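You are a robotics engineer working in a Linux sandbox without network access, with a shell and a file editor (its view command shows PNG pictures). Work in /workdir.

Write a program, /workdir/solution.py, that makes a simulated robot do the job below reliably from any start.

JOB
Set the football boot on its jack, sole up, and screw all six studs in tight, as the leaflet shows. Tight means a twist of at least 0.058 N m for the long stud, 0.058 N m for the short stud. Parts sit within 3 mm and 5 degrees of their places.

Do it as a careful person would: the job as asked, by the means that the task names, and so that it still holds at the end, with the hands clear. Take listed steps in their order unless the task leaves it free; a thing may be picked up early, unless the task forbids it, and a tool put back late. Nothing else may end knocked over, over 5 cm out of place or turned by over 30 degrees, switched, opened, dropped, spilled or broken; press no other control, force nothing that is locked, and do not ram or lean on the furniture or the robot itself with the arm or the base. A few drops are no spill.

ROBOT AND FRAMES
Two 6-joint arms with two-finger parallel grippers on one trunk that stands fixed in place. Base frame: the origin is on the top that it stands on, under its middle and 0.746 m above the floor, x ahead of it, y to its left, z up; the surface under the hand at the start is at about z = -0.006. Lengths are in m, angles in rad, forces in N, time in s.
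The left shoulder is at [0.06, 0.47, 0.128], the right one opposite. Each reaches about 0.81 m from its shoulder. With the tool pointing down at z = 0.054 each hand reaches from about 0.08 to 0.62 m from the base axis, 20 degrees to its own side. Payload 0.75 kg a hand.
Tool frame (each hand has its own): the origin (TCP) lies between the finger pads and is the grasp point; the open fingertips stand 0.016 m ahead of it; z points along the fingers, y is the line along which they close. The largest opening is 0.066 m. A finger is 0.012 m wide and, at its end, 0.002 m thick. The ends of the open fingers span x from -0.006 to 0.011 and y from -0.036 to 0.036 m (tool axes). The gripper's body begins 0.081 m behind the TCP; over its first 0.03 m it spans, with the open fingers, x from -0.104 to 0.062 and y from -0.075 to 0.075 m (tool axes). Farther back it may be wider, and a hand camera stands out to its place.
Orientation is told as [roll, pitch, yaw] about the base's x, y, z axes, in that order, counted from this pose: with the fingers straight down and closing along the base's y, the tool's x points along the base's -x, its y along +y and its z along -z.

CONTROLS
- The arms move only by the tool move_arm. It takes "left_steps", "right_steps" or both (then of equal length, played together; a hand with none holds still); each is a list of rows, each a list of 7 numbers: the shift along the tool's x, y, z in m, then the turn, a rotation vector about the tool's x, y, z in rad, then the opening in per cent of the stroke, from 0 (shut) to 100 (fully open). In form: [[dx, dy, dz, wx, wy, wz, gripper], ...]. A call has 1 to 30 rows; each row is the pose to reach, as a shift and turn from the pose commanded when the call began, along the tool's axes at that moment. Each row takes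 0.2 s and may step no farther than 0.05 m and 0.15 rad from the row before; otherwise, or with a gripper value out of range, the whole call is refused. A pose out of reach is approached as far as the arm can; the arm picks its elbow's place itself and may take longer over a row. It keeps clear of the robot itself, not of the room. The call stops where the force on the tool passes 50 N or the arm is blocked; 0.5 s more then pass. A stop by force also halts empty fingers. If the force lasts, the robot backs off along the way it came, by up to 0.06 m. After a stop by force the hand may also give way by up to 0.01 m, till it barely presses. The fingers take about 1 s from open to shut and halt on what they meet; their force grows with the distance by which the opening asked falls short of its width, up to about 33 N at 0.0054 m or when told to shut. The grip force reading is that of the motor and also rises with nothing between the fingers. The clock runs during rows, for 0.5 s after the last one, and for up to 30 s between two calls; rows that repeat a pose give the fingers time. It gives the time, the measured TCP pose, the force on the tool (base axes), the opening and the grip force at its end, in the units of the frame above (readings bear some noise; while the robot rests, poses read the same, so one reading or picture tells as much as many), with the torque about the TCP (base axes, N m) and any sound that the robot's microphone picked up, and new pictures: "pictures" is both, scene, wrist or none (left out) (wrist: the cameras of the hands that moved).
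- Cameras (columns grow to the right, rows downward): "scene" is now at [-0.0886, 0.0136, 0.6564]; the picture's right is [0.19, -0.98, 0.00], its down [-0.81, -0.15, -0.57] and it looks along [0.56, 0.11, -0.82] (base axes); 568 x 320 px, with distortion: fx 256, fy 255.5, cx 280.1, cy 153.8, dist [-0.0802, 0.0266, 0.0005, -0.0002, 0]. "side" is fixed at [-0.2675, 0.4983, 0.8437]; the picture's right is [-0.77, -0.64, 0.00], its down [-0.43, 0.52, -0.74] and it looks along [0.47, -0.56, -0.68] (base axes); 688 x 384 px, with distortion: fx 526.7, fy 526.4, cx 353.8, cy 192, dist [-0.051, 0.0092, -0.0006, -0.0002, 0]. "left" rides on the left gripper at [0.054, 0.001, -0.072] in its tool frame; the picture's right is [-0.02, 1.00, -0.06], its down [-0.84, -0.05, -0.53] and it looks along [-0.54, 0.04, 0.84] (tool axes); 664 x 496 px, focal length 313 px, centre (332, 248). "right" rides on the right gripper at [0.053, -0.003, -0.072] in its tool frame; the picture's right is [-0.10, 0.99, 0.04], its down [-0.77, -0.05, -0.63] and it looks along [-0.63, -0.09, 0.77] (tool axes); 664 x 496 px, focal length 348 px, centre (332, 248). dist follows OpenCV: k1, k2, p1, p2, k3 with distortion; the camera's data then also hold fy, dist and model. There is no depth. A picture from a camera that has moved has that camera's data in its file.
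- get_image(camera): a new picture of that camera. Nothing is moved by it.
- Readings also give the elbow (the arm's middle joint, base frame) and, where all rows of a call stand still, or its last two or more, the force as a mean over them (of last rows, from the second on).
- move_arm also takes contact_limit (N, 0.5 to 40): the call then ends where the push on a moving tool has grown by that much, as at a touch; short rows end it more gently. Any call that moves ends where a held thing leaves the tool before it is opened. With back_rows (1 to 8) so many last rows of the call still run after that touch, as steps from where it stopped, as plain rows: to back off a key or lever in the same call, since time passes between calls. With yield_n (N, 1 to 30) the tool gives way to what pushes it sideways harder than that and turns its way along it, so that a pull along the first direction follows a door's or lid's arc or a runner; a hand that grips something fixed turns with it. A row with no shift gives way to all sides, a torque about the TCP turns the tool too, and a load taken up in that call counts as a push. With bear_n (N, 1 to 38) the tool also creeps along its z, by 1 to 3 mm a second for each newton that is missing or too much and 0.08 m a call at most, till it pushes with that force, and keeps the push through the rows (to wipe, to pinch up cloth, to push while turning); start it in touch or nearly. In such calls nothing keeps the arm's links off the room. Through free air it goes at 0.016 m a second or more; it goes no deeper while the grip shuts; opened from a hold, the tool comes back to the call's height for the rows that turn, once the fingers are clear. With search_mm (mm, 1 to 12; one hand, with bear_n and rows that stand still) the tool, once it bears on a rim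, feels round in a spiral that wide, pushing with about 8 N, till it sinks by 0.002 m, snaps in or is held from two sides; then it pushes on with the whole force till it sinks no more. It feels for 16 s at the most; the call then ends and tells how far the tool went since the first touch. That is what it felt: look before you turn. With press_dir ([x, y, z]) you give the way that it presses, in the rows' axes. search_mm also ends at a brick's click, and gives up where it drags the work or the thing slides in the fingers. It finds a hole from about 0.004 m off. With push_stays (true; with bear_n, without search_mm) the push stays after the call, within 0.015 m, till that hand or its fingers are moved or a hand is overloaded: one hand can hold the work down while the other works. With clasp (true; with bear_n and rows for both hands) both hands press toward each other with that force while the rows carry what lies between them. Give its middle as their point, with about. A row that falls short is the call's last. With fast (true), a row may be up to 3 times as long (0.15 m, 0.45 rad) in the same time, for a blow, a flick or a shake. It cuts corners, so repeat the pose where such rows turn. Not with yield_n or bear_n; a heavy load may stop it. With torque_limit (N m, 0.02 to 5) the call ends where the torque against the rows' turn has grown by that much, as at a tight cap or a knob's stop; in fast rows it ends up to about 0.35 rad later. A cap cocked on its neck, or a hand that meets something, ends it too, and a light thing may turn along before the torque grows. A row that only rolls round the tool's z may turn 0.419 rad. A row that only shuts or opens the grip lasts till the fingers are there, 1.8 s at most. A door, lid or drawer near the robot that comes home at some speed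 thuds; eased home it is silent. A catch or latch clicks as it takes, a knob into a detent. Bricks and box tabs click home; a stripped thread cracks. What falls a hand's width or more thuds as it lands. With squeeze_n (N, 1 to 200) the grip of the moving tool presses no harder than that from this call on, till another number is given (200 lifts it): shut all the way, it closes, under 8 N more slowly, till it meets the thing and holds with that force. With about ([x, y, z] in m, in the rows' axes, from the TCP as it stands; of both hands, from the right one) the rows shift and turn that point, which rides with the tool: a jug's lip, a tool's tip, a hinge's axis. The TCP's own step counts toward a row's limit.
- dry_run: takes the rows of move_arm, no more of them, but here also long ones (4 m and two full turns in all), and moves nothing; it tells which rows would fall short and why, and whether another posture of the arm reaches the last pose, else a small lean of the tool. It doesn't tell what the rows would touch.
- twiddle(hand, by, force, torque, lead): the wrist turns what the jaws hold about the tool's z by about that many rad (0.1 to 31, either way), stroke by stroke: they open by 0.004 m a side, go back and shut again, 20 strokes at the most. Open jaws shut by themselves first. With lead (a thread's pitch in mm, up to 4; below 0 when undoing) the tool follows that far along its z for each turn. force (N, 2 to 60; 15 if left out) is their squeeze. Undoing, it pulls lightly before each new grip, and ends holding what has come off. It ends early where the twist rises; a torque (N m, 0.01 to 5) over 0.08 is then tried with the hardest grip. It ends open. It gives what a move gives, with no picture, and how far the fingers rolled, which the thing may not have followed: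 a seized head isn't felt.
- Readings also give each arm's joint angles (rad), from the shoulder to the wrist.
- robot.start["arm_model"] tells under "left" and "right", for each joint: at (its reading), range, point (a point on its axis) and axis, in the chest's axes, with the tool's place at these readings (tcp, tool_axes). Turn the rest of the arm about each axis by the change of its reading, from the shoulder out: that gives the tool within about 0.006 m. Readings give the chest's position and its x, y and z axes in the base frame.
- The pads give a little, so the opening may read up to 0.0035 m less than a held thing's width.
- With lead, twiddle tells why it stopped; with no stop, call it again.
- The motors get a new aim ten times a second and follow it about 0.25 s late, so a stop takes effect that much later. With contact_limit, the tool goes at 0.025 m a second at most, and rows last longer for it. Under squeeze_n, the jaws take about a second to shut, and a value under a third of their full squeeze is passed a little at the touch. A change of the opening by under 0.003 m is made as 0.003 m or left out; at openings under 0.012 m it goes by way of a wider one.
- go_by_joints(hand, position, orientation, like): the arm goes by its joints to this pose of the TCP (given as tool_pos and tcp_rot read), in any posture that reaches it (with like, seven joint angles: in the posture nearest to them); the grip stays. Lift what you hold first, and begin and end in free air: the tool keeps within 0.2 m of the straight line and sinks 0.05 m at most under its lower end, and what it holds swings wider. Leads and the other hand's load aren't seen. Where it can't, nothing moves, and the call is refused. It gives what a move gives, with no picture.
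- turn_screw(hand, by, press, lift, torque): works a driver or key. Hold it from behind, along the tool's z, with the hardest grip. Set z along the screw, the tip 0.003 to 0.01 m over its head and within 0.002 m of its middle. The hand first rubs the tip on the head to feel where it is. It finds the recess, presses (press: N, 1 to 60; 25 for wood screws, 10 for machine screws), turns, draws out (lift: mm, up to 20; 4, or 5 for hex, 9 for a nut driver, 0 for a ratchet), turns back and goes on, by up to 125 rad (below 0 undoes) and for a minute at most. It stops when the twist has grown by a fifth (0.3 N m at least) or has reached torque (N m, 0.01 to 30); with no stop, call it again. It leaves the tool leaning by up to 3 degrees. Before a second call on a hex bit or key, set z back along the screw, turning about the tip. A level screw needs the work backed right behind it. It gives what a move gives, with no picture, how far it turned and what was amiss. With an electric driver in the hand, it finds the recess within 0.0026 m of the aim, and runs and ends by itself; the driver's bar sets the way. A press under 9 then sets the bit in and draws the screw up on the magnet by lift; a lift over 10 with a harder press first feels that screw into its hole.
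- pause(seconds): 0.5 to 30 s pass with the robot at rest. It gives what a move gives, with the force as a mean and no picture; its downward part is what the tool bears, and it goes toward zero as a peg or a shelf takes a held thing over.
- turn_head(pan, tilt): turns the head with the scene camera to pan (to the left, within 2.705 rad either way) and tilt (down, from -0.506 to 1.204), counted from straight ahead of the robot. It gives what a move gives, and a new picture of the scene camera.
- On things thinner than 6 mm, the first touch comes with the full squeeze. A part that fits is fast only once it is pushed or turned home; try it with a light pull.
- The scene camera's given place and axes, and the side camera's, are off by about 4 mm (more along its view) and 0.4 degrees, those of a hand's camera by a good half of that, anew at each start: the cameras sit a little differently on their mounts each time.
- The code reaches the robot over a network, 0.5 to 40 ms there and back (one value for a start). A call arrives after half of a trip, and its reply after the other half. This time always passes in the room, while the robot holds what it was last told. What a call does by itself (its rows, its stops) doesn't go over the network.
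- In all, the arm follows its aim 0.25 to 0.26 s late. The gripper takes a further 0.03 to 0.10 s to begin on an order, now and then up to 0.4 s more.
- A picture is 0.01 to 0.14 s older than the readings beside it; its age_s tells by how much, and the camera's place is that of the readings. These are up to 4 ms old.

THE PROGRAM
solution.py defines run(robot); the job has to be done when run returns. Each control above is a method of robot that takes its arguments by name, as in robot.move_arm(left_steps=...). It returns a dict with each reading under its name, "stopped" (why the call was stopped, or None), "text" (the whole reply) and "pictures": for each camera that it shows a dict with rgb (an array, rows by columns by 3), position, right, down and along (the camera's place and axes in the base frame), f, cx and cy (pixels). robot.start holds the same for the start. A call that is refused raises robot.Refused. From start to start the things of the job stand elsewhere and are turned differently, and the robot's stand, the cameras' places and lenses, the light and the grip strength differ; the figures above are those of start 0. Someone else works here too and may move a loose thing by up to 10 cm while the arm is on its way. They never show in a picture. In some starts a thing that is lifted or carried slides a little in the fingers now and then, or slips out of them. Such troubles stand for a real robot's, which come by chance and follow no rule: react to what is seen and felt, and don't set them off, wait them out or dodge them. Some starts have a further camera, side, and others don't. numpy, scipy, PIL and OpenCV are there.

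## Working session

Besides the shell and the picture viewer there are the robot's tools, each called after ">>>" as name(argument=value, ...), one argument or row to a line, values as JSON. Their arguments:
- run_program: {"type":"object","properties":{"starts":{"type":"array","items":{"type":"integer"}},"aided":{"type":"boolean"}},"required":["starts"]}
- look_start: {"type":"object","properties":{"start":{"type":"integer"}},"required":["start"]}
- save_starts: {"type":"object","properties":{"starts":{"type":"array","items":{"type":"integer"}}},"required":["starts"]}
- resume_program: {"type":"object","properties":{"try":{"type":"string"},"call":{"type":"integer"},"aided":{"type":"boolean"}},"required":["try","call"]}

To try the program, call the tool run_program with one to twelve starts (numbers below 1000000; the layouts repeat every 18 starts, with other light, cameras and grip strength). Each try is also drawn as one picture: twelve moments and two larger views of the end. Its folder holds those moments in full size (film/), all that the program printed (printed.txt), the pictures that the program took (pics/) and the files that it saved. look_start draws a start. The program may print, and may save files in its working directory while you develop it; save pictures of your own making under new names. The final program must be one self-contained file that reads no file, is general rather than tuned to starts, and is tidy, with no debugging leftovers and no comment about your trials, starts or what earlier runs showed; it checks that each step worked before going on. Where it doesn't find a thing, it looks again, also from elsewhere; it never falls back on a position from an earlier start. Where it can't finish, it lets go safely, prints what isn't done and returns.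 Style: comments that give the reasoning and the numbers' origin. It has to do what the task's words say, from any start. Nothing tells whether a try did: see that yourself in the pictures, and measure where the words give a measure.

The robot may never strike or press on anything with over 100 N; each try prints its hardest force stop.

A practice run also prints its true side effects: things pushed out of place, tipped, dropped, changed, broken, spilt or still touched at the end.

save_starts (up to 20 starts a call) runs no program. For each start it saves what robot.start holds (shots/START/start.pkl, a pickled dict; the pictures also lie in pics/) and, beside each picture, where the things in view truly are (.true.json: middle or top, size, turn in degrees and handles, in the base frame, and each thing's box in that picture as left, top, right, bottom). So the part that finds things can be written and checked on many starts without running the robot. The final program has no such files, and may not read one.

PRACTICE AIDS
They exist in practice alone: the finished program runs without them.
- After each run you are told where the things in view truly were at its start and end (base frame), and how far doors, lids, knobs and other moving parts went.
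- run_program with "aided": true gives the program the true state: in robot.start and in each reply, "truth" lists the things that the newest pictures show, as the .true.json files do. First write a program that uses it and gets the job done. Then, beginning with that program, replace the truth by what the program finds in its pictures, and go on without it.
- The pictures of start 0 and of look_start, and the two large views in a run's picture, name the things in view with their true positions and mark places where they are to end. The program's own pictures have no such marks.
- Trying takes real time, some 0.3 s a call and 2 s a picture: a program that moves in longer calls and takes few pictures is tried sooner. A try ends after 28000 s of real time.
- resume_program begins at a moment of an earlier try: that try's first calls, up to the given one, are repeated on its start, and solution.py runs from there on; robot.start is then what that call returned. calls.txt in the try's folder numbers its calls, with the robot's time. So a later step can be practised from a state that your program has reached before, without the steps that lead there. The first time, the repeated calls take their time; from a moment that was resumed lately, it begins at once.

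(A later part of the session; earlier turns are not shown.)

```bash
cd /workdir && cat src/30_view.py src/40_bench.py
```

```text
# ---------------------------------------------------------------- pictures

def sample(image, pixels):
    """The image between its pixels, 0 outside it. A pixel's middle lies at + 0.5."""
    flat = np.clip(pixels, -9, 9999).astype(np.float32).reshape(-1, 2) - 0.5
    count = len(flat)
    flat = np.pad(flat, ((0, 512 - count % 512), (0, 0))).reshape(-1, 512, 2)
    values = cv2.remap(image, flat, None, cv2.INTER_LINEAR)
    return values.reshape(-1, *image.shape[2:])[:count].reshape(pixels.shape[:-1] + image.shape[2:])


def blur(image, sigma):
    return cv2.GaussianBlur(image.astype(np.float32), (0, 0), sigma)


def is_blue(rgb):
    red, green, blue = np.moveaxis(rgb.astype(np.float32), -1, 0)
    return (blue > 1.55 * red + 10) & (blue > 1.22 * green + 5)


class View:
    """A picture with its camera. A hand camera's place follows the arm's known errors."""

    def __init__(self, picture, arm=None):
        self.rgb, self.arm = np.ascontiguousarray(picture["rgb"], np.uint8), arm
        self.focal = np.array([picture["f"], picture.get("fy", picture["f"])])
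        self.centre = np.array([picture["cx"], picture["cy"]])
        self.radial = picture.get("dist", (0, 0))[:2]       # the other terms are under 0.2 px
        axes = axes_from(picture["along"], picture["right"])
        self.camera = pose(axes, picture["position"])
        self.edge_maps = {}
        self.free = np.ones(self.rgb.shape[:2], np.uint8)   # 0 where the fingers are
        if arm:
            self.q_read, self.width = arm.q_read, arm.width
            self.bracket = inverse(arm.as_read) @ self.camera
            self.place(arm.errors)
            self.mask_fingers()

    def place(self, errors):
        self.tool = tool_pose(self.arm.side, self.q_read + Arm.joint_error(self.q_read, errors))
        self.mount = self.bracket @ pose(cv2.Rodrigues(errors[11:14])[0], errors[8:11])
        self.camera = self.tool @ self.mount

    def mask_fingers(self):
        self.free[:] = 1
        for sign in (1, -1):
            pixels = self.project(carry(self.tool, finger_points(self.width, sign)))
            hull = cv2.convexHull(np.clip(pixels, -3000, 3000).astype(np.int32))
            cv2.fillConvexPoly(self.free, hull, 0)
        self.free = cv2.erode(self.free, np.ones((7, 7), np.uint8), borderValue=0)

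    @property
    def eye(self):
        return self.camera[:3, 3]

    def project(self, points):
        local = (np.asarray(points) - self.eye) @ self.camera[:3, :3]
        flat = local[..., :2] / np.maximum(local[..., 2:], 1e-3)
        if self.radial[0]:
            square = np.minimum(np.sum(flat ** 2, -1, keepdims=True), 3)
            flat = flat * (1 + self.radial[0] * square + self.radial[1] * square ** 2)
        return self.centre + self.focal * flat

    def ray(self, pixels):
        flat = bent = (np.asarray(pixels) - self.centre) / self.focal
        for _ in range(5):
            square = np.sum(flat ** 2, -1, keepdims=True)
            flat = bent / (1 + self.radial[0] * square + self.radial[1] * square ** 2)
        return unit(np.concatenate([flat, np.ones_like(square)], -1)) @ self.camera[:3, :3].T

    def on_level(self, pixels, height):
        ray = self.ray(pixels)
        return self.eye + ray * (height - self.eye[2]) / np.minimum(ray[..., 2:], -1e-3)

    def pixels_per_m(self, point):
        return self.focal[0] / max((point - self.eye) @ self.camera[:3, 2], 0.01)

    def sees(self, points, solids=None):
        points = np.asarray(points)
        seen = sample(self.free, self.project(points)) > 0
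        seen &= (points - self.eye) @ self.camera[:3, 2] > 0.02
        return seen & ~solids.hide(self.eye, points).reshape(seen.shape) if solids else seen

    def colours(self, points):
        return sample(self.rgb, self.project(points))

    def edge_map(self, sigma):
        """Colour edges as vectors at twice their normal's angle, 0 to 1 long.

        Each is measured against the strongest edge close by, so a faint outline counts
        nearly as much as a glint, and grain (some 2 grey levels a pixel) hardly at all.
        """
        if sigma not in self.edge_maps:
            smooth = blur(16 * np.sqrt(self.rgb.astype(np.float32)), sigma)
            dx, dy = (cv2.Scharr(smooth, -1, *way) / 32 for way in ((1, 0), (0, 1)))
            xx, yy, xy = (dx * dx).sum(2), (dy * dy).sum(2), (dx * dy).sum(2)
            size = np.sqrt(xx + yy) + 1e-6
            near = cv2.dilate(size, np.ones((2 * round(2 * sigma) + 1,) * 2, np.uint8))
            weight = 1 / (size * (near + 3.5 / sigma))
            self.edge_maps[sigma] = np.dstack([(xx - yy) * weight, 2 * xy * weight])
        return self.edge_maps[sigma]

    def edge_match(self, poses, points, ways, sigma):
        """For each pose and model edge point, -1 to 1: how well an edge runs along it there."""
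        axes, at = poses[:, :3, :3].transpose(0, 2, 1), poses[:, None, :3, 3]
        pixels = self.project(points @ axes + at)
        way = unit(self.project((points + 0.2 * MM * ways) @ axes + at) - pixels)
        found = sample(self.edge_map(sigma), pixels)
        return (found[..., 0] * (way[..., 1] ** 2 - way[..., 0] ** 2)
                - found[..., 1] * 2 * way[..., 0] * way[..., 1])

    def spots(self, darkness, radii, least):
        """The middles of round spots in an image of darkness, the plainest first."""
        layers = []
        for radius in radii:
            smooth = blur(darkness, radius * 0.7)
            xx, yy, xy = (cv2.Sobel(smooth, -1, *way) / 4 for way in ((2, 0), (0, 2), (1, 1)))
            # The smaller curvature: large on a spot, but not along a line or an edge.
            layers.append((-(xx + yy) / 2 - np.hypot((xx - yy) / 2, xy)) * radius ** 2)
        strength = np.max(layers, 0) * self.free
        peak = (strength == cv2.dilate(strength, np.ones((9, 9), np.uint8))) & (strength > least)
        rows, columns = np.nonzero(peak)
        order = np.argsort(-strength[rows, columns])[:60]
        return np.column_stack([columns, rows])[order] + 0.5


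def outline(corners, spacing, closed=True):
    """Evenly spaced points along a line through these corners, and its direction at each."""
    corners = np.array(corners, float)
    if closed:
        corners = np.vstack([corners, corners[:1]])
    sides = np.diff(corners, axis=0)
    ends = np.r_[0, np.cumsum(np.linalg.norm(sides, axis=1))]
    count = max(2, round(ends[-1] / spacing))
    marks = (np.arange(count) + 0.5) * ends[-1] / count
    side = np.searchsorted(ends, marks) - 1
    ways = unit(sides[side])
    return corners[side] + ways * (marks - ends[side])[:, None], ways


def ring(radius, height=0.0, corners=36, phase=0.0):
    angles = phase + np.arange(corners) * 2 * math.pi / corners
    return np.column_stack([radius * np.cos(angles), radius * np.sin(angles),
                            np.full(corners, height)])


def joined(outlines):
    return tuple(np.vstack(part) for part in zip(*outlines))


def find_shape(view, frame, edges, reach):
    """The pixel of a small shape's origin, sought this many pixels round its expected place.

    Gives the pixel and how well the shape fits there (0 to 1).
    """
    points, ways = edges
    across = view.camera[:3, :2].T / view.pixels_per_m(frame[:3, 3])

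    def score(offsets, sigma=0.8):
        poses = np.tile(frame, (len(offsets), 1, 1))
        poses[:, :3, 3] += offsets @ across
        return view.edge_match(poses, points, ways, sigma).mean(1)

    steps = np.arange(-reach, reach + 0.1, 1.0)
    offsets = grid(steps, steps).reshape(-1, 2)
    best, fit = climb(score, offsets[np.argmax(score(offsets))], [0.5, 0.5], 4, 40)
    return view.project(frame[:3, 3] + best @ across), fit


def match_pattern(view, points, spots, reach, within):
    """Pair known points with spots, allowing for a camera that points off by `reach` rad.

    Two pairs fix a shift, turn and small zoom of the picture; the one that brings most points
    to `within` pixels of a spot wins. Gives {index of the point: pixel}.
    """
    as_complex = np.array([1, 1j])
    expected, found = view.project(points) @ as_complex, spots @ as_complex
    near = [np.nonzero(np.abs(found - pixel) < reach * view.focal[0])[0] for pixel in expected]
    best, pairs = 0, {}
    for i, j in itertools.combinations(range(len(points)), 2):
        for a, b in itertools.product(near[i], near[j]):
            zoom = (found[b] - found[a]) / (expected[j] - expected[i])
            if abs(zoom - 1) > 1.3 * reach:
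                continue
            gaps = np.abs((found[a] + zoom * (expected - expected[i]))[:, None] - found)
            value = (np.clip(1.5 - 0.5 * gaps.min(1) / within, 0, None) @ (gaps.min(1) < within)
                     - abs(found[a] - expected[i]) / view.focal[0])
            if value > best:
                best = value
                pairs = {k: spots[row.argmin()] for k, row in enumerate(gaps) if row.min() < within}
    return pairs


# ------------------------------------------------------------ jack and rack
# Sizes are in mm, measured in calibrated pictures of a set whose rack holes are 49 mm apart.
# Jack, rack, boot and studs share one scale, which is found with the calibration.
# The jack's frame: on the table under the middle of its plate, x toward the toe cradle.

PLATE, RACK = (93, 53, 9.8), (42, 73.5, 15.7)       # half length, half width, height
BOLTS = np.array([(x, y, 12.5) for x in (-78.3, 78.3) for y in (-39.2, 39.2)])
RACK_HOLES = np.array([(x, y, RACK[2]) for x in (-24.5, 24.5) for y in (-49, 0, 49)])
PIN = np.array([-48.5, -0.5, 48.3])                 # the pin's tip
SEAT = 31.0                                         # height of the shoulder under the pin
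# The leaflet, in m: an A3 sheet that leans back from its lower edge.
SHEET = np.array([(0, -0.21, 0), (0, 0.21, 0), (0.134, 0.21, 0.265), (0.134, -0.21, 0.265)])


def flat_poses(rows, height):
    """Level poses from rows of x, y and heading."""
    zero = np.zeros(len(rows))
    return varied(np.eye(4), np.column_stack([rows[:, :2], zero + height, zero, zero, rows[:, 2]]))


def mean_under(view, image, poses, points):
    places = points @ poses[:, :3, :3].transpose(0, 2, 1) + poses[:, None, :3, 3]
    return sample(image.astype(np.float32), view.project(places)).mean(1)


def rim(size, wider):
    x, y = size[0] + wider, size[1] + wider
    return outline([(x, y, size[2]), (-x, y, size[2]), (-x, -y, size[2]), (x, -y, size[2])],
                   10)[0] * MM


def warmth(rgb, table):
    """0 on the table, about 1 on wood and 2 on orange, whatever the colour cast."""
    return np.log((rgb + 8.0) / (table + 8.0)) @ [2, -1, -1]


def woodiness(view):
    return np.clip(warmth(view.rgb, table_colour(view)) / 0.7, 0, 1)


def table_colour(view):
    places = grid(np.arange(0.08, 0.42, 0.01), np.arange(-0.35, 0.35, 0.01), [0]).reshape(-1, 3)
    seen = view.sees(places)
    return np.median(view.colours(places[seen]) if seen.any() else view.rgb[0], 0)


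def fingertip_edges(opening):
    """The outline of both fingertips as the hand's own camera sees it."""
    lines = [((-7.1, 1.5, 2), (-2, 0, 16)), ((-2, 0, 16), (7.7, 0, 16)),
             ((7.7, 2.3, 16), (11.3, 7.05, 2))]
    return joined(outline((np.array(line) * MM + [0, opening / 2, 0]) * [1, sign, 1], MM, False)
                  for line in lines for sign in (1, -1))


def fingertip_offset(view):
    """How far the camera truly sits from its given place, told by the open fingertips."""
    edges, tool = fingertip_edges(view.width), view.camera @ inverse(view.bracket)

    def score(offsets, sigma=0.7):
        poses = varied(tool, np.column_stack([offsets, 0 * offsets]))
        return view.edge_match(poses, *edges, sigma).mean(1)

    offsets = grid(*[np.arange(-8, 8.1) * MM] * 3).reshape(-1, 3)
    best, _ = climb(lambda rows: score(rows, 1.5), offsets[np.argmax(score(offsets, 2.5))], [MM] * 3)
    return -climb(score, best, [0.3 * MM] * 3)[0]


class Bench:
    """Where jack, rack and leaflet stand; and the arms' errors, which are solved with them."""

    # What each unknown may be expected to be off by: an arm's errors, then `numbers`.
    ARM_SPREAD = np.array([0.03, 0.015, 0.02, 0.06, 0.06, 0.08, 0.005, 0.005]
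                          + [0.00025] * 3 + [0.005] * 3)
    SPREAD = np.array([0.012, 0.012, 0.006, 0.03, 0.04, 0.012, 0.003, 0.01])

    def __init__(self, arms):
        self.arms = arms
        self.numbers = self.guess = None    # jack x, y, z, heading; scale; rack x, y, heading
        self.leaflet = None
        self.sightings = {}                 # view: {landmark's index: pixel}
        self.camera_offsets = {arm: [] for arm in arms}

    @staticmethod
    def frames(numbers):
        jack = pose(rot_z(numbers[3]), numbers[:3])
        return jack, jack @ pose(rot_z(numbers[7]), [numbers[5], numbers[6], 0])

    jack = property(lambda self: self.frames(self.numbers)[0])
    rack = property(lambda self: self.frames(self.numbers)[1])
    table = property(lambda self: self.numbers[2])
    mm = property(lambda self: self.numbers[4] * MM)    # one of the model's mm, in m

    def landmarks(self, numbers):
        """The six rack holes, then the four bolts."""
        jack, rack = self.frames(numbers)
        mm = numbers[4] * MM
        return np.vstack([carry(rack, RACK_HOLES * mm), carry(jack, BOLTS * mm)])

    def ground(self, points):
        """The height of what lies under these points: table, plate or rack."""
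        height = np.full(np.shape(points)[:-1], self.table)
        for frame, size in ((self.jack, PLATE), (self.rack, RACK)):
            local = np.abs(carry(inverse(frame), points)[..., :2]) / self.mm
            height = np.where((local < size[:2]).all(-1), self.table + size[2] * self.mm, height)
        return height

    def solids(self):
        base = np.eye(4)
        # The trunk with its leaning mast, and the arms' feet.
        solids = [box(base, [-0.06, -0.06, 0], [0.06, 0.06, 0.1], 0.06),
                  rod([0, 0, 0.05], [-0.15, 0, 0.45], 0.04)]
        for shoulder in SHOULDER.values():
            solids += [box(shift(shoulder), [-0.22, -0.115, -0.14], [0.125, 0.115, -0.105]),
                       box(shift(shoulder), [-0.09, -0.09, -0.14], [0.09, 0.09, 0.04], 0.09)]
        if self.numbers is None:
            return solids + [box(base, [-1, -1, -1], [1, 1, 0.02]),
                             box(base, [0.05, -0.35, 0], [0.8, 0.4, 0.12])]
        solids.append(box(base, [-1, -1, -1], [1, 1, self.table]))
        if self.leaflet is not None:
            sheet = self.leaflet @ pose(axes_from(SHEET[3] - SHEET[0], [1, 0, 0]))
            solids += [box(sheet, [-0.006, -0.218, 0], [0.03, 0.218, 0.305]),
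                       box(self.leaflet, [0.05, -0.218, 0], [0.2, 0.218, 0.1]),
                       box(self.leaflet, [0.1, -0.218, 0], [0.2, 0.218, 0.21])]
        jack, mm = self.jack, self.mm
        parts = [(jack, (-PLATE[0], -PLATE[1], -9), PLATE, 14),
                 (self.rack, (-RACK[0], -RACK[1], -9), RACK, 6),
                 (jack, (50, -17, 0), (63, 6, 64), 0),          # the cradle's post,
                 (jack, (52, -50, 62), (64, 40, 71), 0),        # its bar
                 (jack, (52, -50, 62), (64, -43, 101), 0),      # and its cheeks
                 (jack, (52, 33, 62), (64, 40, 101), 0)]
        cone = jack @ shift(PIN * [1, 1, 0] * mm)
        parts += [(cone, (-radius, -radius, 0), (radius, radius, top), radius)
                  for radius, top in ((20, 15), (17, 22), (14, SEAT), (4, PIN[2]))]
        return solids + [box(frame, np.array(low) * mm, np.array(high) * mm, rounding * mm)
                         for frame, low, high, rounding in parts]

    def find_roughly(self, view):
        """Jack and rack in the head's picture: a dark slab with a wooden one beside it."""
        table = table_colour(view)
        wood = woodiness(view)
        dark = np.clip(2 * np.log((table[1] + 8) / (view.rgb[..., 1] + 8.0)), -0.5, 1)
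        dark *= (1 - wood) * ~is_blue(view.rgb)

        def slab(image, size, rows, width):
            poses = flat_poses(rows, -0.005)
            return (mean_under(view, image, poses, rim(size, -width))
                    - mean_under(view, image, poses, rim(size, width)))

        rows = grid(np.arange(0.08, 0.56, 0.015), np.arange(-0.45, 0.45, 0.015),
                    np.arange(0, math.pi, 0.2)).reshape(-1, 3)
        rack, rack_fit = climb(lambda rows: slab(wood, RACK, rows, 3) + slab(wood, RACK, rows, 7),
                               rows[np.argmax(slab(wood, RACK, rows, 14))], [0.007, 0.007, 0.1], 12)
        rows = np.array([(*(rack[:2] - apart * rot_z(way)[:2, 0]), way)
                         for way in (rack[2], rack[2] - math.pi)
                         for apart in np.arange(0.14, 0.3, 0.005)])
        jack, jack_fit = climb(lambda rows: slab(dark, PLATE, rows, 4) + slab(dark, PLATE, rows, 8),
                               rows[np.argmax(slab(dark, PLATE, rows, 10))], [0.004, 0.004, 0.02])
        if rack_fit < 0.7 or jack_fit < 0.2:
            return False
        self.guess = np.array([*jack[:2], -0.005, jack[2], 0.98, length((rack - jack)[:2]), 0, 0])
        self.numbers = self.guess.copy()
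        return True

    def find_leaflet(self, view):
        """The leaflet in the head's picture: far more red light than the green table gives."""
        white = np.clip(np.log((view.rgb[..., 0] + 8.0) / (table_colour(view)[0] + 8)) / 0.45, 0, 1)
        edge = outline(SHEET, 0.025)[0]
        outward = unit(edge - SHEET.mean(0))

        def score(rows, width):
            poses = flat_poses(rows, self.table)
            return (mean_under(view, white, poses, edge - width * outward)
                    - mean_under(view, white, poses, edge + width * outward))

        rows = grid(np.arange(0.24, 0.7, 0.02), np.arange(-0.4, 0.4, 0.02),
                    np.arange(-0.9, 0.9, 0.1)).reshape(-1, 3)
        starts = rows[np.argsort(-score(rows, 0.02))[:4]]
        best, fit = max((climb(lambda rows: score(rows, 0.004) + score(rows, 0.01), start,
                               [0.012, 0.012, 0.05], 10) for start in starts), key=lambda r: r[1])
        if fit > 0.6:
            self.leaflet = flat_poses(best[None], self.table)[0]
        return fit > 0.6

    def note_holes(self, view, reach):
        """Pick the rack's holes out of a picture whose camera may point well off."""
        holes = self.landmarks(self.numbers)[:6]
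        radius = 2.5 * MM * view.pixels_per_m(holes.mean(0))
        wood = blur(woodiness(view), 3 * radius)
        spots = view.spots(-np.log(view.rgb[..., 0] + 20.0), radius * np.array([0.6, 0.9, 1.3]),
                           np.where(wood > 0.6, 0.08, np.inf))
        pairs = match_pattern(view, holes, spots, reach, 3 + 25 * reach)
        # The pattern, slid on by one hole, would still match four.
        if len(pairs) >= 5:
            self.sightings[view] = pairs
            self.camera_offsets[view.arm].append(fingertip_offset(view))
        return len(pairs) >= 5

    def note_landmarks(self, view, reach, solids):
        """Find each landmark exactly, within this many pixels of where it is expected."""
        view.place(view.arm.errors)
        shapes = [ring(2.55)] * 6 + [ring(5.3, corners=6, phase=math.pi / 2)] * 4
        places = self.landmarks(self.numbers)
        found = {}
        for index, (place, shape) in enumerate(zip(places, shapes)):
            if view.sees(place + ring(5, 0.5, 6) * MM, solids).all():
                pixel, fit = find_shape(view, pose(self.jack[:3, :3], place),
                                        outline(shape * self.mm, 0.7 * MM), reach)
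                if fit > (0.36 if reach > 2 else 0.25):
                    found[index] = pixel
        self.sightings[view] = found

    def misses(self, view, errors, places):
        view.place(errors)
        seen = self.sightings[view]
        # A bolt's shiny head is found less exactly than a hole.
        weights = np.where(np.array(list(seen)) < 6, 1, 0.5)[:, None]
        return (weights * (view.project(places[list(seen)]) - list(seen.values()))).ravel()

    def solve(self, rounds=4):
        """Adjust the arms' errors and the bench to all sightings; gives the median miss in px."""
        spread = np.r_[np.tile(self.ARM_SPREAD, 2), self.SPREAD]
        prior = np.r_[np.zeros(28), self.guess]
        for k, arm in enumerate(self.arms):
            if self.camera_offsets[arm]:
                prior[14 * k + 8:14 * k + 11] = np.median(self.camera_offsets[arm], 0)
        x = np.r_[self.arms[0].errors, self.arms[1].errors, self.numbers]
        # The fingertips fix where the camera is as seen from them, 0.1 m along its view, so
        # a turn of the camera has to come with the matching shift.
        mixing = np.eye(36)
        for k in (0, 14):
            mixing[k + 8:k + 11, k + 11:k + 14] = np.cross(np.eye(3), [-0.05, 0, 0.085]).T
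        weighted = mixing / spread[:, None]
        for count in range(rounds):
            normal, slope, all_misses = weighted.T @ weighted, weighted.T @ weighted @ (x - prior), []
            places = self.landmarks(x[28:])
            nudged = [self.landmarks(x[28:] + 1e-5 * step) for step in np.eye(8)]
            for view in filter(self.sightings.get, self.sightings):
                own = 14 * self.arms.index(view.arm) + np.arange(14)
                columns = [self.misses(view, x[own] + 1e-5 * step, places) for step in np.eye(14)]
                columns += [self.misses(view, x[own], others) for others in nudged]
                miss = self.misses(view, x[own], places)
                jacobian, used = (np.array(columns) - miss).T / 1e-5, np.r_[own, 28:36]
                # Good sightings agree to 0.3 px; wild ones lose their weight round by round.
                weights = 1 / 0.3 ** 2 / (1 + (miss / max(0.7, 20 / 5 ** count)) ** 2)
                normal[np.ix_(used, used)] += jacobian.T @ (weights[:, None] * jacobian)
                slope[used] += jacobian.T @ (weights * miss)
                all_misses += list(np.abs(miss))
            x = x - np.linalg.solve(normal, slope)
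        self.arms[0].errors, self.arms[1].errors, self.numbers = x[:14], x[14:28], x[28:]
        for view in self.sightings:
            view.place(view.arm.errors)
        return float(np.median(all_misses)) if all_misses else math.inf
```

```bash
cd /workdir && cat src/50_boot.py src/60_studs.py src/70_job.py
```

```text
# ----------------------------------------------------------------- the boot
# Its frame: under the last's pin hole, on the plane that it stands on; x toward the toe.

# Cuts across the blue upper: x, y of the middle, half width, top.
UPPER = np.array([(-44, 0, 5, 40), (-40, 0, 14, 54), (-30, 0, 24, 60), (-15, 0, 27.5, 61),
                  (0, 0, 27.5, 61), (18, 0, 27, 62), (36, 0, 27, 63), (55, 1.5, 30, 59),
                  (75, 4, 35, 50), (95, 5.5, 37, 42), (112, 6.5, 34.5, 36), (126, 7, 27, 29),
                  (135, 7, 18, 20), (139, 7, 7, 13)])
WELT, LAST_TOP = 9.0, 80.0
# The mouths of the threaded inserts: four in the forefoot, then two in the heel.
SOCKETS = np.array([(x, y + side * apart, 0) for x, y, apart in
                    ((107.9, 6.1, 20.65), (62.7, 2.35, 20.65), (-18.2, 0, 17.1)) for side in (1, -1)])
INSERT = 4.1        # radius of the brass


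def boot_skin():
    """Points on the boot, their outward normals, and which of them are blue."""
    angles = np.linspace(0.02, math.pi - 0.02, 17)
    reach = (np.abs(np.cos(angles)) ** 2.8 + np.sin(angles) ** 2.8) ** (-1 / 2.8)   # a squarish arch
    x, middle, half, top = UPPER.T[:, :, None]
    upper = np.stack([x + 0 * angles, middle + half * reach * np.cos(angles),
                      WELT + (top - WELT) * reach * np.sin(angles)], -1)
    normals = unit(np.cross(np.gradient(upper, axis=1), np.gradient(upper, axis=0)))
    laces = (x > 45) & (x < 100) & (np.abs(upper[..., 1] - middle) < 19)
    blue = (upper[..., 2] < 50) & ~laces
    parts = [(upper[blue], normals[blue])]
    parts += [(np.array([(x, middle + side * half, 2)]), -UP[None])
              for x, middle, half, _ in UPPER[1:-1] for side in (-0.8, 0, 0.8)]
    parts += [(np.array([(x, 13 * side, 80 - 8 * abs(side))]), np.array([(0, side, 1 - abs(side))]))
              for x in (-20, -8, 4, 16, 28) for side in (-1, 0, 1)]
    points, normals = joined(parts)
    return points, normals, np.arange(len(points)) < blue.sum()


SKIN = boot_skin()


def boot_solids(frame, mm):
    parts = [((-46, -28, 0), (62, 28, 50), 24), ((-42, -22, 0), (60, 22, 64), 20),
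             ((-31, -13.5, 0), (41, 13.5, LAST_TOP), 13), ((52, -33, 0), (140, 44, 28), 34),
             ((40, -24, 0), (118, 33, 42), 24), ((40, -20, 0), (88, 25, 54), 18)]
    return [box(frame, np.array(low) * mm, np.array(high) * mm, rounding * mm)
            for low, high, rounding in parts]


def boot_balls(mm):
    last = [(x, 0, LAST_TOP - 3) for x in (-28, 38)]
    points = np.vstack([SKIN[0][SKIN[2]][::2], SKIN[0][~SKIN[2]], last])
    return np.column_stack([points, np.full(len(points), 3)]) * mm


def blue_depth(view):
    """How many pixels each pixel lies inside the blue; negative outside, 0 behind the fingers."""
    blue = is_blue(blur(view.rgb, 0.7)).astype(np.uint8)
    blue = ndimage.binary_fill_holes(cv2.morphologyEx(blue, cv2.MORPH_CLOSE, np.ones((3, 3))))
    hidden = view.free == 0
    return (ndimage.distance_transform_edt(blue | hidden)
            - ndimage.distance_transform_edt(~blue & ~hidden)).astype(np.float32) * view.free


def boot_match(views, depths, poses, mm, blunt):
    """For each pose, about 0 to 1: blue where the upper shows, none on sole, last and around.

    `blunt` is the miss, in m, beyond which a point counts as simply wrong.
    """
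    points, normals, blue = SKIN
    axes, at = poses[:, :3, :3].transpose(0, 2, 1), poses[:, None, :3, 3]
    places, outward = points * mm @ axes + at, normals @ axes
    total = 0
    for view, depth in zip(views, depths):
        facing = np.sum(unit(view.eye - places) * outward, -1)
        size = blunt * view.pixels_per_m(at.mean((0, 1)))
        on = np.clip(sample(depth, view.project(places)) / size, -1, 1)
        beside = np.clip(sample(depth, view.project(places + 2 * MM * outward)) / size, 0, 1)
        worth = np.where(blue, np.minimum(on, 0.25), -np.maximum(on, 0)) * (facing > 0)
        total += (worth - beside * (np.abs(facing) < 0.15)).sum(1)
    return total / (0.25 * 0.6 * blue.sum() * len(views))


def find_standing_boot(views, bench):
    """The pose of a boot that stands on the table, and how well it fits."""
    depths = [blue_depth(view) for view in views]

    def score(rows, blunt):
        poses = flat_poses(rows, bench.table) @ shift([-0.045, 0, 0])
        return boot_match(views, depths, poses, bench.mm, blunt)

    places = grid(np.arange(0, 0.6, 0.015), np.arange(-0.45, 0.5, 0.015), [0.03]).reshape(-1, 3)
    inside = np.max([sample(depth, view.project(places)) for view, depth in zip(views, depths)], 0)
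    # The middle of the toe cap, 60 mm ahead of the boot's own, is blue from wherever it is seen.
    rows = np.array([(x - 0.06 * math.cos(way), y - 0.06 * math.sin(way), way)
                     for x, y, _ in places[np.argsort(-inside)[:80]]
                     for way in np.arange(0, 2 * math.pi, 0.2)])
    starts = rows[np.argsort(-score(rows, 0.02))[:6]]
    best, fit = max((climb(lambda rows: score(rows, 0.005), start, [0.008, 0.008, 0.15], 8, 60)
                     for start in starts), key=lambda result: result[1])
    return flat_poses(best[None], bench.table)[0] @ shift([-0.045, 0, 0]), fit


def dark_marks(view):
    """The middles of dark oval marks on an even, bright ground."""
    blue = blur(view.rgb[..., 2], 0.8)          # brass is dark in blue even where it glints
    ground = cv2.morphologyEx(blue, cv2.MORPH_CLOSE, np.ones((75, 75)))
    marks, corner = [], np.array(blue.shape[::-1]) - 1
    for share in (0.65, 0.52, 0.4, 0.3):
        dark = (blue < share * ground).astype(np.uint8)
        for contour in cv2.findContours(dark, cv2.RETR_LIST, cv2.CHAIN_APPROX_NONE)[0]:
            hull = cv2.convexHull(contour)[:, 0]
            moments = cv2.moments(hull)
            if not 20 < moments["m00"] < 6000:
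                continue
            middle = np.array([moments["m10"], moments["m01"]]) / moments["m00"]
            inner, outer = (sample(blue, np.clip(middle + k * (hull - middle) + 0.5, 1, corner))
                            for k in (0.5, 1.7))
            if np.median(inner) < 0.65 * np.percentile(outer, 10) and all(
                    length(middle - mark) > 2 + 0.5 * moments["m00"] ** 0.5 for mark in marks):
                marks.append(middle + 0.5)
    return np.reshape(marks, (-1, 2))


def match_sole(view, expected, mm, reach):
    """The boot's pose, within `reach` of the expected one, that puts most sockets on marks."""
    sockets, marks = SOCKETS * mm, dark_marks(view)
    rays = view.ray(marks)
    flat = rays @ view.camera[:3, :3]
    flat = flat[:, :2] / flat[:, 2:]
    near = [np.nonzero(np.linalg.norm(np.cross(rays, place - view.eye), axis=1) < reach)[0]
            for place in carry(expected, sockets)]
    ends = np.vstack([sockets, LAST_TOP * mm * UP])
    best, found = 3, None
    for three in map(list, itertools.combinations(range(6), 3)):
        for chosen in map(list, itertools.product(*(near[k] for k in three))):
            if len(set(chosen)) < 3 or len({k % 2 for k in three}) < 2:
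                continue
            _, turns, shifts = cv2.solveP3P(sockets[three], flat[chosen], np.eye(3), None,
                                            cv2.SOLVEPNP_AP3P)
            for vector, at in zip(turns, shifts):
                boot = view.camera @ pose(cv2.Rodrigues(vector)[0], at.ravel())
                off = np.linalg.norm(carry(boot, ends) - carry(expected, ends), axis=1).max()
                if off < 2 * reach:
                    gaps = np.cross(rays, carry(boot, sockets)[:, None] - view.eye)
                    gaps = np.linalg.norm(gaps, axis=2).min(1) / (2.5 * MM)
                    value = np.sum((gaps < 1) * (1 - 0.3 * gaps)) - 0.3 * off / reach
                    if value > best:
                        best, found = value, boot
    return found


def find_sole(view, expected, mm, reach, lean=0.3):
    """The boot's pose from four or more of its sockets, or None.

    `lean` is how far, in rad, it may be expected to be tilted from the expected pose.
    """
    boot = match_sole(view, expected, mm, reach)
    return None if boot is None else refine_sole(view, boot, expected, mm, lean)


def refine_sole(view, boot, expected, mm, lean):
    edges, places, pixels = outline(ring(INSERT * mm), 0.6 * MM), [], []
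    for socket in SOCKETS * mm:
        frame = boot @ shift(socket)
        if view.sees(carry(frame, edges[0])).mean() > 0.8:
            pixel, fit = find_shape(view, frame, edges, 1 + 2.5 * MM * view.pixels_per_m(frame[:3, 3]))
            if fit > 0.42:
                places.append(socket)
                pixels.append(pixel)
    if len(places) < 4:
        return None

    def misses(change):
        trial = varied(boot, change[None])[0]
        tilt = np.cross(trial[:3, 2], expected[:3, 2])
        return np.r_[(view.project(carry(trial, places)) - pixels).ravel() / 0.4, tilt / lean]

    result = least_squares(misses, np.zeros(6), loss="soft_l1", x_scale=[MM] * 3 + [0.01] * 3)
    return varied(boot, result.x[None])[0]


# ---------------------------------------------------------------- the studs
# A stud's frame: in the middle of its body, z toward the dome, x through two of its corners.

STEM, FLANGE, FLAT, CORNER = 2.1, 8.65, 7.35, 8.49      # radii
TIP, FOOT, WAIST, BROW = -11.3, -5.5, -3.5, 5.5         # ends of stem, flange and hexagon
DOME = {"short": (3.55, 8.5), "long": (3.9, 12.1)}      # radius and height of its top
DOME_BASE = 6.4
# How a loose stud can rest, by the tilt of its axis: on a flat, on stem and flange,
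# on the top of its dome, on the side of its dome.
RESTS = {"short": np.radians([90, 48, 180, 142]), "long": np.radians([90, 48, 180, 118])}


def inside_stud(kind, points):
    x, y, z = np.moveaxis(points, -1, 0)
    top_radius, top = DOME[kind]
    radius = np.select([z < TIP, z < FOOT, z < WAIST, z < top],
                       [-1, STEM, FLANGE, np.interp(z, [BROW, top], [DOME_BASE, top_radius])], -1)
    hexagon = np.maximum(np.abs(y), 0.866 * np.abs(x) + 0.5 * np.abs(y)) < FLAT - 0.1
    return (np.hypot(x, y) < radius - 0.1) | (hexagon & (z > FOOT) & (z < BROW))


@functools.cache
def stud_creases(kind):
    top_radius, top = DOME[kind]
    corners = ring(CORNER, corners=6)
    lines = [outline([corner + WAIST * UP, corner + BROW * UP], 1, False) for corner in corners]
    return joined(lines + [outline(corners + BROW * UP, 1.2), outline(ring(top_radius, top), 1),
                           outline(ring(FLANGE, FOOT), 1), outline(ring(STEM, TIP), 0.7)])


def stud_edges(kind, eye):
    """The edges of a stud that show from this eye, all in its own frame and in mm."""
    top_radius, top = DOME[kind]
    lines = [stud_creases(kind)]
    for (low, z_low), (high, z_high), spacing in (((STEM, TIP), (STEM, FOOT), 0.6),
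                                                  ((FLANGE, FOOT), (FLANGE, WAIST), 1),
                                                  ((DOME_BASE, BROW), (top_radius, top), 0.8)):
        # A cone's outline lies where the line of sight just grazes it.
        cosine = (low + (high - low) * (eye[2] - z_low) / (z_high - z_low)) / (length(eye[:2]) + MM)
        for side in (1, -1) if abs(cosine) < 1 else ():
            out = rot_z(heading(eye) + side * math.acos(cosine))[:, 0]
            lines.append(outline([low * out + z_low * UP, high * out + z_high * UP], spacing, False))
    points, ways = joined(lines)
    steps = np.array([0.5, 1, 2, 3, 4.5, 6, 8, 10, 13])[:, None, None]
    shows = ~inside_stud(kind, points + steps * unit(eye - points)).any(0)
    return points[shows], ways[shows]


def rest_height(kind, tilt):
    profile = np.array([(STEM, TIP), (FLAT, FOOT), (FLAT, BROW), DOME[kind]])
    return float(np.max(profile @ [math.sin(tilt), -math.cos(tilt)]))


class Stud:
    def __init__(self, kind, frame, mm):
        self.kind, self.frame, self.mm = kind, frame, mm

    @property
    def place(self):
        return self.frame[:3, 3]

    def solid(self):
        return box(shift(self.place), [-0.011, -0.011, -0.008], [0.011, 0.011, 0.011], 0.011)

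    def balls(self):
        return np.array([(0, 0, TIP + STEM, STEM), (0, 0, 0, FLAT),
                         (0, 0, DOME[self.kind][1] - 4, 4)]) * self.mm

    def scorer(self, view, frame, sharpness):
        """A function that tells how well the stud's edges fit at poses near this one.

        `sharpness` is the miss, in m, that an edge should still answer to.
        """
        points, ways = stud_edges(self.kind, carry(inverse(frame), view.eye) / self.mm)
        seen = view.sees(carry(frame, points * self.mm))
        points, ways = points[seen] * self.mm, ways[seen]
        sigma = 2 ** (round(2 * math.log2(sharpness * view.pixels_per_m(frame[:3, 3]))) / 2)
        # Dividing by less than the count favours the pose that explains more of the picture.
        weight = math.sqrt(150 * (1 + len(points)))
        return lambda poses: view.edge_match(poses, points, ways, max(sigma, 0.7)).sum(1) / weight

    def refine(self, view, frame, shifts, turns):
        """The best pose near this one and its fit, sought along these shifts and turns."""
        ways = block_diag(shifts @ frame[:3, :3], turns @ frame[:3, :3])
        for spread, sharpness in ((1, 0.7 * MM), (0.35, 0.3 * MM)):
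            score = self.scorer(view, frame, sharpness)
            best, fit = climb(lambda rows: score(varied(frame, rows @ ways)), np.zeros(len(ways)),
                              np.full(len(ways), spread), 6, 20 * len(ways))
            frame = varied(frame, best[None] @ ways)[0]
        return frame, fit

    def slide(self, view, frame, reach):
        """The best pose among level shifts of this one, roughly, and its fit."""
        steps = np.arange(-reach, 1.01 * reach, 2 * MM)
        poses = np.tile(frame, (len(steps) ** 2, 1, 1))
        poses[:, :2, 3] += grid(steps, steps).reshape(-1, 2)
        fits = self.scorer(view, frame, MM)(poses)
        return poses[fits.argmax()], fits.max()

    def fit_resting(self, views, ground, reach):
        """Try every way of resting near its place, keep the best and give its fit.

        Views from very different postures disagree by a millimetre or two, so they share
        only the way of resting; the place is that of the first.
        """
        trials = []
        for tilt in RESTS[self.kind]:
            at = [*self.place[:2], ground + rest_height(self.kind, tilt) * self.mm]
            for way in np.radians(np.arange(0, 60 if tilt > 3 else 360, 20)):
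                frame = pose(rot_z(way) @ turn([tilt, 0, 0]), at)
                trials.append([self.slide(view, frame, reach) for view in views])

        def fit(trial):
            # Most studs come to rest on a flat, so that wins a near tie.
            return np.mean([value + 0.02 * (abs(frame[2, 2]) < 0.1) for frame, value in trial])

        best = max(([self.refine(view, frame, 1.2 * MM * LEVEL, 0.1 * UP[None])
                     for view, (frame, _) in zip(views, trial)]
                    for trial in sorted(trials, key=fit)[-6:]), key=fit)
        self.frame = best[0][0]
        return fit(best)


def colour_kind(views, place):
    """Short studs are orange, which is warmer even than the wood that a long one may mirror."""
    warm = [warmth(view.colours(place + ring(3.5 * MM, 0, 12) @ view.camera[:3, :3].T),
                   table_colour(view)) for view in views]
    return "short" if np.median(warm) > 1.1 else "long"


def knobbliness(view, radius):
    """Large where a picture has edges in all directions within this many pixels."""
    smooth = blur(16 * np.sqrt(view.rgb.astype(np.float32)), max(0.6, radius / 7))
    dx, dy = (cv2.Scharr(smooth, -1, *way) / 32 for way in ((1, 0), (0, 1)))
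    xx, yy, xy = (blur(product.sum(2), 0.7 * radius) for product in (dx * dx, dy * dy, dx * dy))
    return radius * np.sqrt(np.maximum((xx + yy) / 2 - np.hypot((xx - yy) / 2, xy), 0))


def likely_places(views, bench, solids):
    """Places that look knobbly in all views that show them, the likeliest first."""
    places = grid(np.arange(0, 0.62, 0.003), np.arange(-0.5, 0.4, 0.003), [0.0])[:, :, 0]
    places[..., 2] = bench.ground(places) + 8 * MM
    total, count = np.zeros((2, *places.shape[:2]))
    for view in views:
        seen, pixels = view.sees(places, solids), view.project(places)
        radius = 8 * MM * view.focal[0] / np.maximum((places - view.eye) @ view.camera[:3, 2], 0.01)
        levels = np.clip(np.round(1.5 * np.log2(radius)), 2, 7)
        for level in np.unique(levels[seen]):
            part = seen & (levels == level)
            total[part] += np.log(3 + sample(knobbliness(view, 2 ** (level / 1.5)), pixels[part]))
        count += seen
    # Studs reach 55 to 100, bare table about 6; a place seen only once is given less credit.
    strength = np.exp((total + 0.2 * math.log(6)) / (count + 0.2))
    peaks = (strength == ndimage.maximum_filter(strength, 7)) & (strength > 25)
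    places = places[peaks][np.argsort(-strength[peaks])]
    marks = bench.landmarks(bench.numbers)
    return [place for place in places if np.linalg.norm((marks - place)[:, :2], axis=1).min() > 7 * MM]


def best_views(views, place, solids, count=3):
    """The hand cameras' nearest pictures that show all round this place."""
    showing = [view for view in views
               if view.arm and view.sees(place + ring(7 * MM, 4 * MM, 8), solids).mean() > 0.8]
    return sorted(showing, key=lambda view: -view.pixels_per_m(place))[:count]


# -------------------------------------------------------------- the workshop

class Workshop:
    """The robot, all that it knows of the things before it, and its ways of looking."""

    def __init__(self, robot):
        self.robot = robot
        self.left, self.right = self.arms = [Arm(robot, side, self.obstacles)
                                             for side in ("left", "right")]
        self.brackets = {arm: View(robot.start["pictures"][arm.side], arm).bracket
                         for arm in self.arms}
        self.bench = Bench(self.arms)
        self.boot = None        # the boot's pose while it rests somewhere
        self.studs = []

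    def other(self, arm):
        return self.left if arm is self.right else self.right

    def furniture(self):
        boot = [] if self.boot is None else boot_solids(self.boot, self.bench.mm)
        return self.bench.solids() + boot

    def obstacles(self, arm, but=None):
        studs = [stud.solid() for stud in self.studs if stud is not but]
        other = self.other(arm)
        return self.furniture() + studs + other.solids(other.q)

    def picture(self, arm):
        return View(self.robot.get_image(camera=arm.side)["pictures"][arm.side], arm)

    def overview(self, pan=0.0, tilt=0.98):
        return View(self.robot.turn_head(pan=pan, tilt=tilt)["pictures"]["scene"])

    def viewpoints(self, arm, target, distances, slant, count=500, toward=-UP):
        """Reachable tool poses, with their joints, from which the camera has the target a
        little beyond its fingertips, looking at most `slant` off the given direction."""
        eye = self.brackets[arm][:3, 3]
        sight = axes_from([0.005, 0, 0.02] - eye, [1, 0, 0])
        middle = axes_from(toward, [1, 0.1, 0.1])
        found = []
        for _ in range(count):
            side, spin = RANDOM.uniform(-math.pi, math.pi, 2)
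            looking = middle @ rot_z(side) @ rot_y(slant * RANDOM.uniform() ** 0.7) @ rot_z(spin)
            tool = pose(looking @ sight.T, target - RANDOM.uniform(*distances) * looking[:, 2])
            tool = tool @ shift(-eye)
            q = joints_for(arm.side, tool)
            if in_range(q):
                found.append((tool, q))
        return found

    def in_sight(self, arm, tool, points, solids):
        """Which points the hand's camera would see from this tool pose, fingers open."""
        camera = tool @ self.brackets[arm]
        x, y, z = carry(inverse(camera), points).T
        # Above the fingertips the whole width is free, below them only the gap.
        framed = (np.abs(y) < 0.58 * z) & (np.abs(x) < np.where(y < -0.25 * z, 0.8, 0.25) * z)
        return framed & ~solids.hide(camera[:3, 3], points)

    def look_at(self, arm, points, distances, slant, toward=-UP, near=None):
        """A picture of these points from a clear viewpoint, with joints near the given ones."""
        solids, balls = arm.surroundings()
        near = arm.q if near is None else near
        hiding = Solids(self.bench.solids() + self.other(arm).solids(self.other(arm).q)[:2])

        def cost(choice):
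            tool, q = choice
            unseen = 1 - self.in_sight(arm, tool, points, hiding).mean()
            return 10 * unseen + length(q - near) + awkwardness(q)

        choices = self.viewpoints(arm, points.mean(0), distances, slant, 800, toward)
        for tool, q in sorted(choices, key=cost):
            if arm.clearance(q, solids, balls) > arm.margin:
                arm.travel(tool)
                return self.picture(arm)
        raise Trouble(f"the {arm.side} hand has nowhere to look from")

    def calibrate(self, arm, wanted=6):
        """Look at holes and bolts from very different postures and solve for the arm's errors."""
        bench, taken, views = self.bench, [], []
        for attempt in range(wanted + 6):
            marks = bench.landmarks(bench.numbers) + MM * UP
            solids, balls = arm.surroundings()

            def worth(choice):
                tool, q = choice
                seen = self.in_sight(arm, tool, marks, solids)
                novelty = min((length((q - other) * [2, 2, 1.5, 1, 1, 0.5]) for other in taken),
                              default=-length(q - arm.q))
                return 3 * seen[:6].all() + 0.2 * seen.sum() + novelty - awkwardness(q)

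            choices = [choice for part in (0.15, 0.35, 0.5) for choice in self.viewpoints(
                arm, between(bench.rack, bench.jack, part)[:3, 3], (0.2, 0.4), 0.85)]
            # Till it is calibrated, the hand may be 15 mm and 8 degrees from where it is read.
            tool, q = next((choice for choice in sorted(choices, key=worth, reverse=True)
                            if arm.clearance(choice[1], solids, balls) > arm.margin + 0.015),
                           (None, None))
            if tool is None:
                continue
            arm.travel(tool)
            taken.append(q)
            view = self.picture(arm)
            if bench.note_holes(view, 0.2 if len(views) < 2 else 0.08):
                bench.solve()
                holes = bench.sightings[view]
                bench.note_landmarks(view, 12, solids)
                bench.sightings[view] = holes | bench.sightings[view]
                bench.solve()
                views.append(view)
            if len(views) == wanted:
                arm.margin = 0.015
                return views
        raise Trouble(f"the {arm.side} hand's camera does not make out the rack's holes")

    def get_bearings(self):
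        """Find jack, rack and leaflet and calibrate both arms; gives the pictures taken."""
        for arm in self.arms:
            arm.park()
        for pan, tilt in ((0, 0.98), (-0.3, 0.9), (0.3, 1.05)):
            overview = self.overview(pan, tilt)
            if self.bench.find_roughly(overview) and self.bench.find_leaflet(overview):
                break
        if self.bench.numbers is None:
            raise Trouble("jack and rack are not to be seen")
        self.boot = find_standing_boot([overview], self.bench)[0]
        views = []
        for arm in (self.right, self.left):
            self.other(arm).park()
            views += self.calibrate(arm)
        for reach in (6, 2):
            for view in views:
                self.bench.note_landmarks(view, reach, Solids(self.furniture()))
            miss = self.bench.solve(6)
        if miss > 0.8:
            raise Trouble("the arms' calibration does not agree with the pictures")
        return views + [overview]
```

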